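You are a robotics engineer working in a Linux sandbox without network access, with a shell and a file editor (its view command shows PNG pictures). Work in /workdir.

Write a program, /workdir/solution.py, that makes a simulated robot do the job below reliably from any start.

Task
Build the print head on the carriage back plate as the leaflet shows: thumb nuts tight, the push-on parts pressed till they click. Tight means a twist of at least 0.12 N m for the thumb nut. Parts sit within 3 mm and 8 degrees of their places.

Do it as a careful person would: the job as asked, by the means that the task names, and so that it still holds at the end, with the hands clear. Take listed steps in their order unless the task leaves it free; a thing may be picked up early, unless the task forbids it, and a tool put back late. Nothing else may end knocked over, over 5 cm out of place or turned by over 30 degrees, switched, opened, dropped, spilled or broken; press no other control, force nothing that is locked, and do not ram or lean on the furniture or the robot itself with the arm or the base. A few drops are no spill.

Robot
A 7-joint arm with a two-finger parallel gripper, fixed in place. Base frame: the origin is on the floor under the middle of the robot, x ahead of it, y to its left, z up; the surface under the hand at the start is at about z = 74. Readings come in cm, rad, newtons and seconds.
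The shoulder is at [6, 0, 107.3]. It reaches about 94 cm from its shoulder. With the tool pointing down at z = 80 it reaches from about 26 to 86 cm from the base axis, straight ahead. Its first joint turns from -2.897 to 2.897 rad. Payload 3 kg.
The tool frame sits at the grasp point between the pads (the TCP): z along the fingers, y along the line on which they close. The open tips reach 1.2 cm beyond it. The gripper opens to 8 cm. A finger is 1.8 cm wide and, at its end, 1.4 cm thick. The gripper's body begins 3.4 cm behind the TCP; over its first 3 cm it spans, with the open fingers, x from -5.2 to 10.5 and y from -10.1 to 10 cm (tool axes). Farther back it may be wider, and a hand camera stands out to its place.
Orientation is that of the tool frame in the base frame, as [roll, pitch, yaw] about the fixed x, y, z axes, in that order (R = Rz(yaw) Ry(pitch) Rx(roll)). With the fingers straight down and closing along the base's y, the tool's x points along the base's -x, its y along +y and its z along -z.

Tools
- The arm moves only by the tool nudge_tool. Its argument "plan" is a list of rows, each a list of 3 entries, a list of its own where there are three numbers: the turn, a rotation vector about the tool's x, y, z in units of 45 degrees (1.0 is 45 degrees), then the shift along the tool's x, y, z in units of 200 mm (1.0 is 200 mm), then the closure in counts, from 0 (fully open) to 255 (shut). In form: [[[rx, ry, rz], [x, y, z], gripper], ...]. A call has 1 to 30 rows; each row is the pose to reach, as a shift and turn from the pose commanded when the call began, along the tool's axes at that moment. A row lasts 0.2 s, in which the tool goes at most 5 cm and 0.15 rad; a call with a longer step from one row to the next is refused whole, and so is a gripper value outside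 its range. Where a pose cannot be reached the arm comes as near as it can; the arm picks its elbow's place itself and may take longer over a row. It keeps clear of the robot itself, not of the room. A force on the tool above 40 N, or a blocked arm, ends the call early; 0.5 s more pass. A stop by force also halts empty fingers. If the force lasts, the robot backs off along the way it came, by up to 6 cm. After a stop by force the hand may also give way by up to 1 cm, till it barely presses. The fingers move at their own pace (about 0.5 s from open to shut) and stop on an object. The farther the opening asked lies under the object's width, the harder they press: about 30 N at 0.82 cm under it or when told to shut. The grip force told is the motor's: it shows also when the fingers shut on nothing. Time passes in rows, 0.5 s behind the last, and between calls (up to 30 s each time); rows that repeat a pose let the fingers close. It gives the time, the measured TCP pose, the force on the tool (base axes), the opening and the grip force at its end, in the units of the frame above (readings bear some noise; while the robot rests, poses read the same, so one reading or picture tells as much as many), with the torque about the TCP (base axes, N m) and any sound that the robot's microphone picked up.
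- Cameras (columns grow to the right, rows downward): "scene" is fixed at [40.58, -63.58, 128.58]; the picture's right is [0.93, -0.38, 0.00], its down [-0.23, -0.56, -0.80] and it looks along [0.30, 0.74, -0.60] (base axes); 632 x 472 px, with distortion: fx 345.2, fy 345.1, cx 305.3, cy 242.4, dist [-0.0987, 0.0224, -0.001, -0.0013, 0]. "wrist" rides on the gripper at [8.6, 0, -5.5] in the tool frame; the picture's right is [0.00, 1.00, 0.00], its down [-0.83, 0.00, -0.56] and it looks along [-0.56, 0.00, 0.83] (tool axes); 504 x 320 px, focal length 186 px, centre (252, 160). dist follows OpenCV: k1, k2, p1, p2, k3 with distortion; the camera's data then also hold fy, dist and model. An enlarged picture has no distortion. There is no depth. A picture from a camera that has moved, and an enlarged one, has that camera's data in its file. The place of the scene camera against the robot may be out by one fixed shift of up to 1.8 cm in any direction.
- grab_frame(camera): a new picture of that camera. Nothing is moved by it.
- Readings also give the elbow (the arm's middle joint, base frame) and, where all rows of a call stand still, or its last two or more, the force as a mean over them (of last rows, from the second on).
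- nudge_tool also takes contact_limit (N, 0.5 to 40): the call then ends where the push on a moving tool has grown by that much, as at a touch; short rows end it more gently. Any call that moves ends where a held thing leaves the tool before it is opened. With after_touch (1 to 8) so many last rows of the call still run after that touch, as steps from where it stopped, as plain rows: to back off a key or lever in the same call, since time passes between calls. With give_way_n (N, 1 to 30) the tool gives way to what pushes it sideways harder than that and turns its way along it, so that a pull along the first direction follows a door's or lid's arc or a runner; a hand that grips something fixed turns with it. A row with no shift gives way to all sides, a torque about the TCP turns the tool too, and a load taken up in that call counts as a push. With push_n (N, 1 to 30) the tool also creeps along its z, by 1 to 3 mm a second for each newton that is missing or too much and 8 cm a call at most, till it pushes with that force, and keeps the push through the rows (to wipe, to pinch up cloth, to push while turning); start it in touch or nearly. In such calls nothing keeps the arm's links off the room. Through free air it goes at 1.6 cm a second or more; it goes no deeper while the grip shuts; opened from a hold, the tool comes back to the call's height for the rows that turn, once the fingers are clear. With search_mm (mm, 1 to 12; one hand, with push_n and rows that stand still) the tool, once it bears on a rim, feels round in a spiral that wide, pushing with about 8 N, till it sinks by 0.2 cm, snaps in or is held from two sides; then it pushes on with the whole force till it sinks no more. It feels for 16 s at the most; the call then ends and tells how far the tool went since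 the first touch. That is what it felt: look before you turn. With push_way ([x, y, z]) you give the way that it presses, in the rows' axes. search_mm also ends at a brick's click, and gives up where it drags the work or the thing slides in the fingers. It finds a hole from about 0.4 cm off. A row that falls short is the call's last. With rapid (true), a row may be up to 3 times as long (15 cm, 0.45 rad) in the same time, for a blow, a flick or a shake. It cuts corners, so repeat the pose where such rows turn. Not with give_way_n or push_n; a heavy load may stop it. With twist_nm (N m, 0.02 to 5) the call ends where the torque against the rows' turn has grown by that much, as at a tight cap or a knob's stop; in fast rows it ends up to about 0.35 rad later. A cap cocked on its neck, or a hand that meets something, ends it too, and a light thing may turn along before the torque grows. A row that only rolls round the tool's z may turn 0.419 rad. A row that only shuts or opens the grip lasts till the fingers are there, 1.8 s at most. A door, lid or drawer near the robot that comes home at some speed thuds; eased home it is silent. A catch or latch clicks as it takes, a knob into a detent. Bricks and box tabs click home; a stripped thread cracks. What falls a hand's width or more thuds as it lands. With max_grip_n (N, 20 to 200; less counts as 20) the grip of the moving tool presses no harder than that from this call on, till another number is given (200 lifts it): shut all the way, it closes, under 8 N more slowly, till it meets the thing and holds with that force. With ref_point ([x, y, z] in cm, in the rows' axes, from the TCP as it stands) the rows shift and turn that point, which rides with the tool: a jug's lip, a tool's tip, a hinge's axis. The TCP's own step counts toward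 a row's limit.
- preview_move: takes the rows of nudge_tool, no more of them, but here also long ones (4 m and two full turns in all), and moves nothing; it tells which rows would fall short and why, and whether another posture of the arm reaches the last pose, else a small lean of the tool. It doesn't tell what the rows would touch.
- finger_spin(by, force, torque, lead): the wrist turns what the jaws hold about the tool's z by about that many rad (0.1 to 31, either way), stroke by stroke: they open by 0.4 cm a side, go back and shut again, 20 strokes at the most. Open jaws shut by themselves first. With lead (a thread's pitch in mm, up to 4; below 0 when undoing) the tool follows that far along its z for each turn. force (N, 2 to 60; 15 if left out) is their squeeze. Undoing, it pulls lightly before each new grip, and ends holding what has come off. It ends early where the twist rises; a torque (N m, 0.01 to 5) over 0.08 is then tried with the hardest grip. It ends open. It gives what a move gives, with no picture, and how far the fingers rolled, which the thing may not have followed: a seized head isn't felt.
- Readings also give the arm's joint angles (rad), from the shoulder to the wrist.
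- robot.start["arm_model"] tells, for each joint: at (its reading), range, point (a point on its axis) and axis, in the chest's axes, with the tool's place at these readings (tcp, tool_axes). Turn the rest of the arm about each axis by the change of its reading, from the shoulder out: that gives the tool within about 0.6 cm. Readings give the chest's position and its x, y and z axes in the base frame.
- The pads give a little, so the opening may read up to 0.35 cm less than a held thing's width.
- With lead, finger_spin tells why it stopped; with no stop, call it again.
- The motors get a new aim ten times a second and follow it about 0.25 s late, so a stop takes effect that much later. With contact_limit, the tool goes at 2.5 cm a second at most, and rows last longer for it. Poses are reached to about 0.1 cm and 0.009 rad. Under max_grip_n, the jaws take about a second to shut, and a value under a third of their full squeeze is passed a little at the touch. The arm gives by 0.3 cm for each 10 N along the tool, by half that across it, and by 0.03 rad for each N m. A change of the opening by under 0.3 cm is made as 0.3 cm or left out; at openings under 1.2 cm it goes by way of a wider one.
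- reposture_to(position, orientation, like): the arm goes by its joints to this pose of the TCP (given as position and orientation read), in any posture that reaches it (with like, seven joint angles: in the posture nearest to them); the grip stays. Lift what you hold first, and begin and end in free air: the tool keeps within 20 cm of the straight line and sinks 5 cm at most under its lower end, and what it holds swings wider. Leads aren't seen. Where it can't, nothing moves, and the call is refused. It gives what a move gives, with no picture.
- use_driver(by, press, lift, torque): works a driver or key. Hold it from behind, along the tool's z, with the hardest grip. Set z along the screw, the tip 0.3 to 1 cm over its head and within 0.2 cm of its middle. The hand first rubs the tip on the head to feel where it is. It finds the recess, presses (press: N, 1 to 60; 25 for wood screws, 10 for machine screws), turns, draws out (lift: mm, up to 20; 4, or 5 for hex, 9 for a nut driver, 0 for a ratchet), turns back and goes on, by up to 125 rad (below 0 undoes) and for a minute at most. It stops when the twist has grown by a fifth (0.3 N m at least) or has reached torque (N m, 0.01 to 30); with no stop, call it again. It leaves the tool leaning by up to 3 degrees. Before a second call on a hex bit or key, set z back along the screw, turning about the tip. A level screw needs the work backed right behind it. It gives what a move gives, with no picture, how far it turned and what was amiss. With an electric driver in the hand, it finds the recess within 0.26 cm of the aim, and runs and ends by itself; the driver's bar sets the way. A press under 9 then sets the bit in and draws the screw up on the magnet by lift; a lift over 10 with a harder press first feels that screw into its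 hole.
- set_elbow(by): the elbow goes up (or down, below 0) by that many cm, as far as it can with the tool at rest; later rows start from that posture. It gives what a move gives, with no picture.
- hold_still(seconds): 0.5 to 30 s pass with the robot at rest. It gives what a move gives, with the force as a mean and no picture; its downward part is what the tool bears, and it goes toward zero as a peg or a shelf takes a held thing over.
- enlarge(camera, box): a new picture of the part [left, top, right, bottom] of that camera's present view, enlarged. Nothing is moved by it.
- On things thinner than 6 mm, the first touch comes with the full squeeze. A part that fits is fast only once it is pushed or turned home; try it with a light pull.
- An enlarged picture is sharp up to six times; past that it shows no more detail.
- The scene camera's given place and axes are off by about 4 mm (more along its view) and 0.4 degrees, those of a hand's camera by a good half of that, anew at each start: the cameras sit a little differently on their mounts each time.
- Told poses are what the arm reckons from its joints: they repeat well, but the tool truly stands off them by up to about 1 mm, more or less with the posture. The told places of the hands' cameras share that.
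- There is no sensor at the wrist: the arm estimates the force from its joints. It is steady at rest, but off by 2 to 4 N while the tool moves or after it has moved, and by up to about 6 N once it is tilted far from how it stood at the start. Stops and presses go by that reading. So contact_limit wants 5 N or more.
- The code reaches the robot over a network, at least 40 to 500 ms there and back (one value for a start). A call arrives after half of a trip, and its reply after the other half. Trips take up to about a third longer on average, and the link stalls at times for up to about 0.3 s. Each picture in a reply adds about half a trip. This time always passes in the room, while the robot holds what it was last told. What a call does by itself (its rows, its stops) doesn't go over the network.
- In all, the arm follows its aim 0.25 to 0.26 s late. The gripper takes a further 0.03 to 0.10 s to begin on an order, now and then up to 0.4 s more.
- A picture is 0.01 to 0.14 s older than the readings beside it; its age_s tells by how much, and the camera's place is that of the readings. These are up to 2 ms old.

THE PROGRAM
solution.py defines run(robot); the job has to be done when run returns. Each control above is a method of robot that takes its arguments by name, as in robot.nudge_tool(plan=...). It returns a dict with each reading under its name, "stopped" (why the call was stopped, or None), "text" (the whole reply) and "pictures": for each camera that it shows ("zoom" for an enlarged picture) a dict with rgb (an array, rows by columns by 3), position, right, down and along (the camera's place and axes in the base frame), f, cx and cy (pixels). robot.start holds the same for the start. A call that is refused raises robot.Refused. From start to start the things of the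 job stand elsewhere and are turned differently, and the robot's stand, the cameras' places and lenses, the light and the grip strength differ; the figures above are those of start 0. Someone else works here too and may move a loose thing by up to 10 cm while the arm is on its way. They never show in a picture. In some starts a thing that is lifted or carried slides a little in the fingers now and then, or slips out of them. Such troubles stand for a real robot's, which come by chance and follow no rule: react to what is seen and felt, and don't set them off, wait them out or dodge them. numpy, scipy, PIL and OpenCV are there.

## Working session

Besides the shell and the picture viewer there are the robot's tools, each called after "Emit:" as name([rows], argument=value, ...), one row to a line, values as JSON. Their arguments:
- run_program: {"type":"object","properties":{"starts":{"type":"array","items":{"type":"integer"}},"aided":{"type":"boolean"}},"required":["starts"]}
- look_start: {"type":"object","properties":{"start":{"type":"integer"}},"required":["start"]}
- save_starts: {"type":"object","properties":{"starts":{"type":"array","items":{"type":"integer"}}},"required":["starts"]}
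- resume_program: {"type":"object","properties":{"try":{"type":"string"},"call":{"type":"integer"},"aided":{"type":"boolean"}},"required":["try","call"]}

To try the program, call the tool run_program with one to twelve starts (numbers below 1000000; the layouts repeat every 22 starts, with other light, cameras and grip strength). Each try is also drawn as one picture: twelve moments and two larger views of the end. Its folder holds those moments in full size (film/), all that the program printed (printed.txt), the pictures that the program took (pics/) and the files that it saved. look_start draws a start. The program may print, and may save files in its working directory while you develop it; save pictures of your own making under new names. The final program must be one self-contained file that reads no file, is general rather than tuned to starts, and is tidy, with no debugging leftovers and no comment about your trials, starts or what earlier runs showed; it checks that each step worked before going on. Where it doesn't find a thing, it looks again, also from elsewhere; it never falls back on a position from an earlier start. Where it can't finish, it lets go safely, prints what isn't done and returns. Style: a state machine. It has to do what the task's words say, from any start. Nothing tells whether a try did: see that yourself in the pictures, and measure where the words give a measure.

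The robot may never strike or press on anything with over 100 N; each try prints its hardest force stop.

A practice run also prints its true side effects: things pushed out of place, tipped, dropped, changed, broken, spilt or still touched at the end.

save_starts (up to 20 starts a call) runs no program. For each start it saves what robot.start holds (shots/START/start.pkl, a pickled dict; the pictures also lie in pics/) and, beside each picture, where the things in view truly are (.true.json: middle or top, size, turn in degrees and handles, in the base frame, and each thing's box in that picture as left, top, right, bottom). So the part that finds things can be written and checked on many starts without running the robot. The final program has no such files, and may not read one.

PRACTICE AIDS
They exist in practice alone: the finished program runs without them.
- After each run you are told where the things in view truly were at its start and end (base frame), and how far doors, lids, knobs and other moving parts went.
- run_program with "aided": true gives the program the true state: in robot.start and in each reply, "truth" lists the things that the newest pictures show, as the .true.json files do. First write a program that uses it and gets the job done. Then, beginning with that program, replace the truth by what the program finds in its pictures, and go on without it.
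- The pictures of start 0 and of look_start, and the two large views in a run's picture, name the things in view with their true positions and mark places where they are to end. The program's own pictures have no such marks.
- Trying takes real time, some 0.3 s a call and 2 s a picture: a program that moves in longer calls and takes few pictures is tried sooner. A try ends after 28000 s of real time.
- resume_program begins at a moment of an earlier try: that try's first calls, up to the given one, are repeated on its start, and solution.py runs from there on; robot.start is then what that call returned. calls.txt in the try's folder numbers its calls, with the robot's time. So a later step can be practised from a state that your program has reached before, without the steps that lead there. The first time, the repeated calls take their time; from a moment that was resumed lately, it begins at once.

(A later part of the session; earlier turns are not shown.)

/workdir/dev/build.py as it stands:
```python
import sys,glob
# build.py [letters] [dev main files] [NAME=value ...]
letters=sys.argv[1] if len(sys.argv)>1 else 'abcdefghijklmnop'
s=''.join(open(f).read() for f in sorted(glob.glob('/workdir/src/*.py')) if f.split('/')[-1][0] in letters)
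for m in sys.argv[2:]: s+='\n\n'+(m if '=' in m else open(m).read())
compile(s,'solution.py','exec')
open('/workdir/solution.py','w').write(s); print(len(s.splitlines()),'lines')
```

```bash
cd /workdir && cat src/h_job.py
```

```text
# ----------------------------------------------------------------------------------------------
# The job, as a state machine: each state is a method that returns the next state
# ----------------------------------------------------------------------------------------------

SURVEY_HEIGHT = 25.0
SURVEY_SPOTS = [(x, y) for row, y in enumerate((-20, -2, 16)) for x in (-23, 0, 23)[:: 1 - 2 * (row % 2)]]
OUTER_SPOTS = [(42, 12), (42, -10), (30, -34), (10, -34), (-10, -34), (-30, -34), (-42, -10), (-42, 12)]
LOOK_GAP = 2.3
OVER_PINS = 0.35
MOST_TRIES = 18
MOST_PUSHES = 3
DITHERS = ((0, 0), (0, 0), (0.1, 0), (-0.1, 0), (0, 0.08), (0, -0.08))  # added to the aim after each miss of the pins
SEAT_TOLERANCE = 0.26
CLICK_FORCES = (23, 30)

PITCH = 0.08
THREAD = 0.48  # how far a nut has to be screwed down
OVERTURN = 0.04  # how much farther than that it is turned, to be sure that it is down
STROKE_LIMIT = 2.55
STROKE_OPENING = 2.6
SHORT_STROKE = 1.5
MOST_STROKES = 14
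TIGHT = 0.17  # N m
JAMMED = 0.6  # N m
NUT_GRIP = 30  # N; the pads then slip on a tight nut before its thread comes to harm
NUT_TOLERANCE = 0.16  # a nut that seems to stand higher is screwed down once more


class Job:
    def __init__(self, robot):
        self.arm = Arm(robot)
        self.eye = Eye(robot, self.arm)
        self.steps = leaflet()
        self.bench = None
        self.step = None
        self.plan = None
        self.hold = None  # the pose of the held part in the tool's frame
        self.angle = 0.0  # by how much that part is to be turned on its seat
        self.goal = None  # the pose of the tool once that part is home
        self.pushes = 0  # how often that part has been pushed or turned since it was let go
        self.fast = False  # whether that part has clicked home or resists the twist
        self.left = 0.0  # how far that part has still to go down
        self.hints = []  # doubtful sightings of parts
        self.faint = []  # where a part showed only faintly from close by; found there again, it is believed
        self.sought = None  # a part that has left its place, as it was last
        self.searched = []  # where it has been looked for from close by
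        self.places = None  # where a missing part is still to be looked for
        self.tumbled = {CLAMP}  # the kinds of parts that may lie other than upright
        self.early = []  # parts to be moved into the open before the print head is in the way

    def run(self, state=None):
        state = state or self.find_jig
        while state is not None:
            try:
                state = state()
            except self.arm.robot.Refused as refusal:
                state = None if state in (self.let_go, self.finish) else self.give_up(f"a move was refused ({refusal})")
        self.report()

    # ---- moving and looking ----

    def travel(self, target, opening=None):
        """Rises, passes over everything and sinks to the target; tells whether it arrived."""
        arm = self.arm
        load = None if self.hold is None else apply(self.hold, self.plan.thing.kind.shape.points)
        for _ in range(2):
            height = Room(self.bench).travel_height(arm.aim, target, max(arm.opening, opening or 0), load)
            up, over = (shift(z=max(height - end[2, 3], 0)) @ end for end in (arm.aim, target))
            passed = (up[2, 3] < arm.aim[2, 3] + 0.1 or arm.move(up)) and arm.move(over, opening)
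            if not arm.untwist():
                return passed and (over[2, 3] < target[2, 3] + 0.01 or arm.move(target))
        return False

    @property
    def holding(self):
        return self.arm.opening > 0.5

    def block(self, picture, thing, others=None):
        """Tells the picture what may hide the thing in it."""
        back = inverse(picture.camera)
        reach = thing.kind.radius + 4
        near = [other for other in others or self.bench.things if thing.distance_to(other) < other.kind.radius + reach]
        picture.blockers = [(other.kind.shape, back @ other.frame) for other in near if other is not thing]
        picture.blockers.append((finger_shape(self.arm.opening), back @ picture.tool))
        if self.hold is not None and thing is not self.plan.thing:
            picture.blockers.append((self.plan.thing.kind.shape, back @ picture.tool @ self.hold))

    def picture_of(self, thing, margin, also=np.zeros((0, 3))):
        picture = self.eye.on(np.vstack([thing.corners, also]), margin)
        self.block(picture, thing)
        return picture

    def go_to_see(self, spot, heading, height, slant):
        """Goes to where the camera looks down on the spot; tells whether it got there."""
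        room = Room(self.bench)
        for lean, way in product(np.radians((0, 7, 14, 21, 28)), (heading, polar(spot)[1])):
            tool = tool_pose((0, 0, 0), way, lean)
            tool[:3, 3] = spot + height * (Z - math.tan(slant + lean) * direction(way)) - (tool @ self.eye.mount)[:3, 3]
            if in_reach(tool) and room.for_hand(tool, FULL_OPENING) > 1 and self.travel(tool, FULL_OPENING):
                return True
        return False

    def scan(self, spot, heading):
        """Looks at the bench round the spot and brings the list of loose parts up to date."""
        bench = self.bench
        if not self.go_to_see(np.append(spot[:2], TABLE), heading, SURVEY_HEIGHT, 0.27):
            return None
        picture = self.eye.enlarged((252, 88), 1.8)
        for thing in list(bench.loose):
            if picture.inside(picture.project(thing.corners), 4).all():
                self.block(picture, thing)
                fit = fit_pose([picture], thing.kind.shape, thing.frame, LYING, (4, 3, 2, 2))
                if fit.share < 0.45 and fit.counts[0] > 30:
                    note("gone", thing.kind.name, thing.middle, fit.share)
                    bench.loose.remove(thing)
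                    self.tumbled.add(thing.kind)
        picture.blockers = []
        found, hints = detect(picture, bench.sure_things, self.tumbled)
        note("scan", spot, [(t.kind.name, t.middle.round(1).tolist(), round(t.share, 2)) for t in found], [(t.kind.name, t.middle[:2].round().tolist(), round(t.share, 2)) for t in hints if t.share > 0.5], pictures=[(picture, found)])
        for thing in filter(bench.has_room_for, found):
            bench.add(thing)
        self.hints += hints
        bench.record(picture)
        return picture

    def examine(self, place, sought):
        """Looks at the place from close by and from three sides; gives the sought part if it lies there in any way."""
        kind = sought.kind
        pictures = []
        for angle in (-1.1, 0.3, 1.7):
            if self.go_to_see(place, polar(place)[1] + angle, 13 + 0.5 * kind.radius, 0.5):
                pictures.append(self.eye.on([place], max(1.3 * kind.radius, 4.5)))
                self.block(pictures[-1], Thing(kind, pose(place)), self.bench.sure_things)
        if len(pictures) < 2:
            return None
        masks = [traces(picture, kind, self.bench.sure_things) for picture in pictures]
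        thing = fit_anyhow(pictures, kind, centre_of(pictures, masks, place, kind.radius), sought.frame)
        paint = max(painted(picture, kind.paint)[silhouette(picture, thing, kind.paint)].mean() for picture in pictures)
        note("examine", kind.name, place, thing.share, paint, thing.middle, thing.frame[2, :3], thing.corners[:, 2].min(), pictures=[(picture, [thing]) for picture in pictures])
        return thing if thing.share > 0.63 and paint > 0.25 and self.bench.has_room_for(thing) else None

    def find_base(self, picture, kind):
        """Finds a mounted part in the picture, and moves the print head along with it."""
        base = next(thing for thing in self.bench.mounted if thing.kind is kind)
        self.block(picture, base)
        fit = search(picture, kind.shape, [base.frame], 0.24, 0.04, IN_HOLDER)
        note("base", kind.name, fit.share, fit.counts, twist_between(base.frame, fit.frame), pictures=[(picture, [Thing(kind, fit.frame)])])
        if fit.share > 0.55 and fit.counts[0] >= 25:
            self.bench.follow(base, fit.frame)

    def look_at_held(self, points=np.zeros((0, 3))):
        """Finds how the part sits in the fingers; gives the picture, which also shows the points, if that worked."""
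        thing = self.plan.thing
        thing.frame = self.arm.tool @ self.hold
        for margin, reach, angles in ((0.5, 0.4, (0,)), (1.2, 1.0, np.arange(-0.7, 0.75, 0.1))):
            picture = self.picture_of(thing, margin, points)
            fit = fit_held(picture, thing.kind.shape, self.hold, reach, angles)
            note("held", fit.share, twist_between(self.hold, fit.frame), fit.spread[[0, 2, 4]], pictures=[(picture, [Thing(thing.kind, picture.tool @ fit.frame)])])
            if fit.share > 0.55:
                self.hold = fit.frame
                return picture
        return None

    # ---- states: getting to know the bench ----

    def find_jig(self):
        """Calibrates the camera, and looks for the back plate from where the hand is and then all round."""
        arm, eye = self.arm, self.eye
        arm.grip(FULL_OPENING)
        calibrated = eye.calibrate()
        start = polar(arm.tool[:3, 3])[1]
        azimuths = sorted(np.arange(-1.8, 2.5, 0.6), key=lambda azimuth: abs(azimuth - start - 0.1))
        for azimuth in (None, *azimuths):
            if azimuth is not None:
                arm.move(tool_pose(from_polar(48, azimuth, TABLE + 26), azimuth))
                calibrated = calibrated or eye.calibrate()
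            for guess in jig_guesses(eye.wide()) if calibrated else ():
                picture = eye.on(apply(guess, JIG_SHAPE.corners), 2)
                fit = fit_jig(picture, guess)
                note("jig guess", fit.share, fit.frame[:3, 3], yaw_of(fit.frame))
                if fit.share > 0.6:
                    self.bench = Bench(fit.frame)
                    return self.measure_jig
        return self.give_up("the back plate was not found")

    def measure_jig(self):
        """Finds the studs exactly, from close by and from three sides."""
        holder = self.bench.holder
        pictures = []
        for angle in (-1.3, 0.2, 1.7):
            if self.travel(tool_pose(holder.frame[:3, 3] + Z * 11, polar(holder.middle)[1] + angle)):
                pictures.append(self.eye.on(apply(holder.frame, JIG_SHAPE.corners), 0.4))
        fit = self.eye.refine(pictures, JIG_SHAPE, holder.frame)
        note("jig", fit.frame[:3, 3], yaw_of(fit.frame), fit.shares, fit.state[:6], fit.state[6:], self.eye.mount[:3, 3], self.arm.reply["grasp_force"])
        if fit.share <= 0.6:
            return self.give_up("the back plate could not be made out")
        self.bench = Bench(pose(fit.frame[:3, 3], Z * yaw_of(fit.frame)))
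        return self.survey

    def survey(self):
        """Looks at the bench all round the holder."""
        bench = self.bench
        frame = bench.holder.frame
        pictures = [self.scan(apply(frame, (*spot, 0)), yaw_of(frame) + math.pi / 2) for spot in SURVEY_SPOTS]
        for picture in filter(None, pictures):
            bench.record(picture)
        return self.follow_hints

    def missing(self, kind):
        needed = sum(step.kind is kind and step.thing is None for step in self.steps)
        return needed > sum(thing.kind is kind for thing in self.bench.loose)

    def follow_hints(self):
        """Looks straight at the doubtful parts, and at what might be a part that is still missing."""
        for hint in self.bench.loose + sorted(self.hints, key=lambda hint: -hint.share)[:40]:
            doubtful = hint in self.bench.loose and not hint.sure
            if doubtful or (hint.merit == 0 and hint.share > 0.4 and self.missing(hint.kind)):
                self.scan(hint.middle, polar(hint.middle)[1] + 0.3)
        self.early = hemmed_in(self.bench, self.steps)
        note("survey", len(self.bench.loose), "missing", [k.name for k in KINDS if self.missing(k)], "early", [t.kind.name for t in self.early])
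        return self.choose

    def look_again(self):
        """Looks for the part that is missing, first where it is likeliest to be."""
        kind, frame = self.step.kind, self.bench.holder.frame
        self.tumbled.add(kind)
        if self.places is None:
            hints = sorted((hint for hint in self.hints if hint.kind is kind), key=lambda hint: -hint.share)
            spots = [apply(frame, (*spot, 0)) for spot in sorted(SURVEY_SPOTS + OUTER_SPOTS, key=norm)]
            self.places = spots[:1] + [hint.middle for hint in hints[:2]] + spots[1:]
        if not self.places:
            return self.give_up(f"no {kind.name} was found")
        self.sought = Thing(kind, shift(*self.places.pop(0) - frame[:3, 3]) @ frame)
        return self.look_round

    def look_round(self):
        """Looks for the sought part round where it was last: on the bench, and then on top of other things."""
        bench, kind, middle = self.bench, self.sought.kind, self.sought.middle
        known, azimuth = bench.sure_things, polar(middle)[1]
        pictures = []
        for offset, angle in ((0, 0.3), (-5, -0.8), (5, 1.4)):
            pictures.append(self.scan(middle + offset * direction(azimuth), azimuth + angle))
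            if any(thing.kind is kind and thing not in known for thing in bench.sure_things):
                return self.choose
        pictures = list(filter(None, pictures))
        places = list(filter(bench.may_hold, likely_places(pictures, kind, bench.sure_things, middle)))
        note("likely", kind.name, [place.round(1).tolist() for place in places[:5]])
        visits = [(sum(norm(place - old) < 1 for old in self.searched), place) for place in places]
        for place in [place for times in (0, 1) for count, place in visits if count == times][:3]:
            thing = self.examine(place, self.sought)
            if thing:
                bench.add(thing)
                self.early.insert(0, thing)
                for picture in pictures:
                    bench.record(picture)
                break
            self.searched.append(place)
        return self.choose

    def seek(self, thing):
        """Strikes a part off the list, to be looked for anew."""
        self.bench.loose = [other for other in self.bench.loose if other is not thing]
        self.tumbled.add(thing.kind)
        self.sought, self.searched = thing, []
        return self.look_round

    # ---- states: taking a part ----

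    def choose(self):
        """Picks the next step of the leaflet, a part for it and the way to take that part."""
        bench = self.bench
        checkpoint(self)
        self.step = step = next((step for step in self.steps if step.thing is None), None)
        if step is None:
            return self.finish
        self.early = [thing for thing in self.early if thing in bench.loose]
        things = [thing for thing in bench.loose if thing.kind is step.kind]
        if not things and not self.early:
< truncated lines 281-356 >
....bench.loose.remove(plan.thing)
        self.early = [thing for thing in self.early if thing is not plan.thing]
        self.pushes, self.fast = 0, False
        return self.carry if plan.to_seat else self.set_down

    def back_off(self):
        """The empty hand met something or missed its part: it rises, and the part is looked for anew."""
        thing = self.plan.thing
        note("back off", self.arm.opening, twist_between(self.plan.grasp.tool, self.arm.tool), extra(self.arm.reply))
        self.bench.failed.append(self.plan.grasp.tool)
        self.arm.move(shift(*HOVER * thing.up) @ self.arm.aim)
        return self.seek(thing)

    def lost(self):
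        """The part has left the fingers, perhaps onto its pins."""
        frame = self.arm.tool @ self.hold
        note("LOST", self.plan.thing.kind.name, frame[:3, 3], "rel", apply(inverse(self.bench.holder.frame), frame[:3, 3]), "from", self.plan.grasp.tool[:3, 3], extra(self.arm.reply))
        if self.plan.to_seat and norm((frame - self.bench.seat_of(self.step))[:2, 3]) < 0.7:
            self.goal = self.tool_on_seat()
            return self.release
        self.hold = None
        return self.seek(Thing(self.plan.thing.kind, frame))

    def set_down(self):
        """Puts the held part on a free spot, from where it can be taken in a better way."""
        arm, plan, kind = self.arm, self.plan, self.plan.thing.kind
        seat = self.bench.seat_of(next(step for step in self.steps if step.kind is kind))
        tool = setting_down(plan, self.hold, seat, self.bench)
        if tool is None:
            return self.give_up(f"there is no room for the {kind.name}")
        arrived = self.travel(shift(z=1.8) @ tool)
        if arrived and self.holding:
            if self.look_at_held() is None:
                self.tumbled.add(kind)
            gap = gaps_below(arm.aim, self.hold, plan).min()
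            arm.descend([*np.linspace(0, gap - 0.3, 5)[1:], *(gap + np.arange(-0.2, 0.25, 0.1))], 6)
            arrived = not arm.fell_short or gaps_below(arm.tool, self.hold, plan).min() < 0.3
            note("set down", tool[:3, 3], arm.stopped, arrived, gap, arm.tool[2, 3] - tool[2, 3], arm.reply["ft_force"], (arm.tool @ self.hold)[2, :3])
        if not self.holding:
            return self.lost
        if not arrived:
            self.bench.failed.append(tool)
            self.step.tries += 1
            arm.rise(HOVER)
            return self.set_down if self.step.tries <= MOST_TRIES else self.give_up("the arm was blocked")
        arm.grip(plan.grasp.opening)
        self.bench.add(Thing(kind, settled(kind, arm.tool @ self.hold)))
        self.hold = None
        arm.rise(HOVER)
        return self.choose

    # ---- states: fitting a part ----

    def tool_on_seat(self):
        return self.bench.seat_of(self.step) @ turn(Z, self.angle) @ inverse(self.hold)

    @property
    def height(self):
        """How far the held part is above its seat."""
        return self.arm.tool[2, 3] - self.goal[2, 3]

    def carry(self):
        """Brings the held part over its seat."""
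        step, bench = self.step, self.bench
        seating = best_seating(step.kind, bench.seat_of(step), self.hold, self.plan.grasp.grip.width, Room(bench))
        if seating is None:
            return self.set_down
        self.angle = seating[1]
        arrived = self.travel(shift(z=step.entry + LOOK_GAP) @ self.tool_on_seat())
        if not self.holding:
            return self.lost
        return self.align if arrived else self.set_down

    def align(self):
        """Finds the held part and the pins in one picture, and brings the one just over the other."""
        arm, step = self.arm, self.step
        pins = [(*pin, step.seat[2] + step.entry - depth) for pin in step.pins for depth in (0, 1)]
        picture = self.look_at_held(apply(self.bench.back.frame, pins))
        if picture is None or self.hold[2, 2] > -0.985 or self.hold[2, 3] > self.plan.hold[2, 3] + 0.4:
            return self.set_down
        if step.kind is not HOT_END:  # which hides too much of the plate
            self.find_base(picture, step.base)
        self.goal = self.tool_on_seat() @ shift(*DITHERS[step.misses % len(DITHERS)])
        if Room(self.bench).for_hand(self.goal, self.plan.grasp.grip.width) < -0.2:
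            note("no room", Room(self.bench).for_hand(self.goal, self.plan.grasp.grip.width))
            return self.set_down
        arm.move(shift(z=step.entry + OVER_PINS) @ self.goal)
        note("over", twist_between(shift(z=step.entry + OVER_PINS) @ self.goal, arm.tool))
        if not self.holding:
            return self.lost
        return self.insert if self.height < step.entry + 0.9 else self.set_down

    def lower(self, aside=(0, 0)):
        """Goes down to the seat or till something bears, slowly at the pins' tips and at the end."""
        heights = np.arange(self.height - 0.1, -0.3, -0.1)
        slow = (heights > self.step.entry - 0.5) | (heights < 0.3) | (np.arange(len(heights)) % 4 == 0)
        if len(heights):
            self.arm.descend(self.height - heights[slow], 10, aside)
        self.fast |= self.arm.clicked
        note("lower", self.height, "of", self.step.entry, twist_between(self.goal, self.arm.tool), self.arm.reply["ft_force"], extra(self.arm.reply))

    def insert(self):
        """Lowers the part onto its pins."""
        arm, step = self.arm, self.step
        self.lower(0.6 * (self.goal - arm.tool)[:2, 3])
        if self.holding and self.height > step.entry - 0.25:
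            self.fast = arm.press(12, rows=3)
            note("nudge", self.height, twist_between(self.goal, arm.tool), arm.reply["ft_force"], extra(arm.reply))
            if self.holding and self.height > step.entry - 0.25:
                return self.lift_off
            self.lower()
        if not self.holding:
            return self.lost
        return self.start_nut if step.kind is NUT else self.press if step.clicks else self.release

    def lift_off(self):
        """The part bears on the tips of its pins: it is lifted for a new look, and in the end taken anew."""
        self.step.misses += 1
        self.arm.rise(self.step.entry + LOOK_GAP - self.height)
        if not self.holding:
            return self.lost
        return self.align if self.step.misses % len(DITHERS) else self.set_down

    def press(self):
        """Presses the held part harder and harder till it clicks."""
        arm = self.arm
        for force in CLICK_FORCES:
            if not self.fast:
                self.fast = arm.press(force)
                note("press", force, self.height, twist_between(self.goal, arm.tool), arm.reply["ft_force"], extra(arm.reply))
        return self.release

    def release(self):
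        """Lets go of the part and rises above the pins."""
        self.arm.grip(self.plan.grasp.grip.width + 0.5)
        self.hold = None
        self.arm.rise(max(self.step.entry + 2.5 - self.height, 0))
        return self.verify

    def push(self):
        """Presses on the top of the part with the fingertips."""
        arm, step = self.arm, self.step
        top = apply(self.bench.seat_of(step), (0, 0, step.kind.top))
        tool = tool_pose(top + Z * 1.2, polar(top)[1] + ROLL_MIDDLE + wrist_roll(self.goal))
        arm.move(shift(z=step.entry + 0.5) @ tool, step.push_opening)
        arm.descend(np.linspace(0, step.entry + 0.7, 16)[1:], 8)
        self.fast |= arm.clicked
        note("push touch", twist_between(tool, arm.tool), extra(arm.reply))
        for force in CLICK_FORCES if step.clicks else (14,):
            if not self.fast:
                self.fast = arm.press(force)
                note("push", force, twist_between(tool, arm.tool), arm.reply["ft_force"], extra(arm.reply))
        arm.move(shift(z=step.entry + 2.5) @ tool)
        arm.grip(self.plan.grasp.opening)
        return self.verify

    def free_rolls(self):
        """The rolls of the wrist at which the open fingers round the nut keep clear of the plate's pins."""
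        seat = self.bench.seat_of(self.step)
        x, y, _ = self.step.seat
        pin = min(CLAMP_PINS + DUCT_PINS, key=lambda pin: math.dist(pin, (x, y)))
        to_pin = yaw_of(seat) + math.atan2(pin[1] - y, pin[0] - x) - polar(seat[:3, 3])[1] - ROLL_MIDDLE
        rolls = np.arange(-STROKE_LIMIT, STROKE_LIMIT + 0.01, 0.05)
        return [roll for roll in rolls if abs(wrap(roll - to_pin, math.pi)) < 1.0]

    def start_nut(self):
        """Turns the nut onto its thread before it is let go."""
        arm = self.arm
        axis = apply(arm.aim @ self.hold, (0, 0, 0))
        roll, rolls = wrist_roll(arm.aim), self.free_rolls()
        end = max([rolls[0]] + [other for other in rolls if other < roll - 1.5])
        turns = np.linspace(0, end - roll, math.ceil(abs(end - roll) / 0.14) + 1)[1:]
        arm.follow([pose(axis, Z * angle) @ shift(*-axis) @ arm.aim for angle in turns], max_grip_n=NUT_GRIP)
        self.left = THREAD - (roll - end) * PITCH / FULL_TURN
        self.hold = None
        note("started", self.left, arm.opening, arm.reply["ft_force"], extra(arm.reply))
        return self.screw

    def stroke(self, length, **options):
        """Goes back over the nut, grips it and turns it by about the length; tells whether it resisted."""
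        arm, seat = self.arm, self.bench.seat_of(self.step)
        middle = polar(seat[:3, 3])[1] + ROLL_MIDDLE
        rolls = self.free_rolls()
        first = rolls[-1]
        last = max([rolls[0]] + [roll for roll in rolls if roll < first - length])
        tips = NUT.grips[0].point[2] + max(self.left, 0)

        def at(roll, height):
            return tool_pose(seat[:3, 3] + Z * (height + 1.2), middle + roll)

        def sweep(start, end, height):
            return [at(roll, height) for roll in np.linspace(start, end, math.ceil(abs(end - start) / 0.41) + 1)[1:]]

        roll = wrist_roll(arm.aim)
        back = [arm.aim, *path(arm.aim, at(roll, 1.5)), *sweep(roll, first, 1.5)]
        if not arm.follow(back, [STROKE_OPENING] * len(back)):
            return False
        down = arm.follow([at(first, tips)] * 3, [STROKE_OPENING, STROKE_OPENING, 0], max_grip_n=NUT_GRIP)
        if not down or abs(arm.opening - 1.9) > 0.3:
            return False
        arm.follow(sweep(first, last, tips), **options)
        self.left -= (first - wrist_roll(arm.tool)) * PITCH / FULL_TURN
        note("stroke", self.left, first - wrist_roll(arm.tool), int(arm.stopped), arm.opening, arm.reply["grasp_force"], arm.reply["wrist_torque"][2], nut_truth(arm.reply, seat), extra(arm.reply))
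        return arm.stopped

    def screw(self):
        """Runs the nut down by the count of its turns; the felt twist is too rough to go by alone."""
        for _ in range(MOST_STROKES):
            if self.left > -OVERTURN and not SKIP_NUTS:
                self.stroke((self.left + OVERTURN) * FULL_TURN / PITCH, twist_nm=JAMMED)
        return self.tighten

    def tighten(self):
        """Turns the nut on till it resists twice running."""
        stops = 0
        for _ in range(MOST_STROKES):
            if stops < 2 and not SKIP_NUTS:
                stops = stops + 1 if self.stroke(SHORT_STROKE, twist_nm=TIGHT) else 0
        self.stroke(SHORT_STROKE)  # a stop rolls the hand back a little, so the last stroke has none
        self.fast = stops == 2 or SKIP_NUTS
        self.arm.grip(STROKE_OPENING)
        self.arm.rise(3.2)
        return self.verify

    def find_on_pins(self, thing):
        """The pose of the part, which ought to be on its seat, or None if it is not seen on its pins."""
        step = self.step
        picture = self.picture_of(thing, 0.8, thing.corners + Z * min(step.entry, 2.7))
        self.find_base(picture, step.base)
        self.block(picture, thing)
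        frames = [shift(z=height) @ thing.frame for height in np.arange(-0.1, step.entry + 0.1, 0.1)]
        fit = search(picture, step.kind.shape, frames, 0.1, 0.05, ON_SEAT)
        if step.caught is not None:
            caught = search(picture, step.kind.shape, [thing.frame @ step.caught], 0.2, 0.05, ON_SEAT)
            fit = max(fit, caught, key=lambda fit: fit.share)
        note("CHECK", step.kind.name, fit.share, fit.counts, twist_between(thing.frame, fit.frame), pictures=[(picture, [Thing(step.kind, fit.frame)])])
        if step.kind is PLATE and fit.share > 0.55:
            self.bench.follow(thing, fit.frame)
        return fit.frame if fit.share > 0.52 else None

    def verify(self):
        """Looks whether the part is on its seat, and goes on with it if it is not or if it is not fast."""
        step, bench = self.step, self.bench
        thing = Thing(step.kind, bench.seat_of(step))
        bench.mounted.append(thing)
        found = self.find_on_pins(thing)
        if found is None and self.travel(tool_pose(thing.middle + Z * 8, polar(thing.middle)[1] - 0.5), FULL_OPENING):
            found = self.find_on_pins(thing)
        self.left = math.inf if found is None else found[2, 3] - thing.frame[2, 3]
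        tolerance = NUT_TOLERANCE if step.kind is NUT and not self.pushes else SEAT_TOLERANCE
        seated = self.left < tolerance or (SKIP_NUTS and step.kind is NUT and self.left < 1)
        step.sure = self.fast if step.clicks else seated and (self.fast or step.kind is not NUT)
        self.pushes += 1
        if step.sure or (self.pushes > MOST_PUSHES and found is not None and (seated or step.kind is NUT)):
            step.thing = thing
            return self.choose
        bench.mounted.remove(thing)
        self.fast = False
        if found is None:
            return self.seek(thing)
        if self.pushes > MOST_PUSHES or step.caught is not None:
            step.misses += 1
            bench.add(Thing(step.kind, found))
            return self.choose
        return self.screw if step.kind is NUT else self.push

    # ---- states: the end ----

    def give_up(self, reason):
        print("Stopping:", reason)
        return self.let_go

    def let_go(self):
        """Lowers whatever the hand holds till it rests on something, and opens."""
        arm = self.arm
        if self.hold is not None and self.holding:
            for _ in range(6):
                if arm.descend(np.arange(1, 11) * 0.4, 6):
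                    break
        arm.grip(min(arm.opening + 0.6, FULL_OPENING))
        return self.finish

    def finish(self):
        self.arm.rise(max(TABLE + 20 - self.arm.tool[2, 3], 0))
        return None

    def report(self):
        absent = [step.kind.name for step in self.steps if step.thing is None]
        doubtful = [step.kind.name for step in self.steps if step.thing is not None and not step.sure]
        if absent:
            print("Not fitted:", ", ".join(absent))
        if doubtful:
            print("Fitted, but not found to be home and fast:", ", ".join(doubtful))
        if not absent and not doubtful:
            print("The print head is built.")


def run(robot):
    Job(robot).run()
```

```bash
cd /workdir && python3 dev/build.py abcdefgh dev/m_note.py && grep -n -E "^(SKIP_NUTS|DROPS|RESUME|STOP_AT|ONLY_SURVEY)" solution.py; df -h /workdir | tail -1; du -sh runs
```

```text
2521 lines
2403:SKIP_NUTS=False
2404:RESUME=None
2405:ONLY_SURVEY=False
2406:DROPS=0.0
2410:STOP_AT=None
/dev/vda        252G   12G   70G  15% /
9.8G	runs
```

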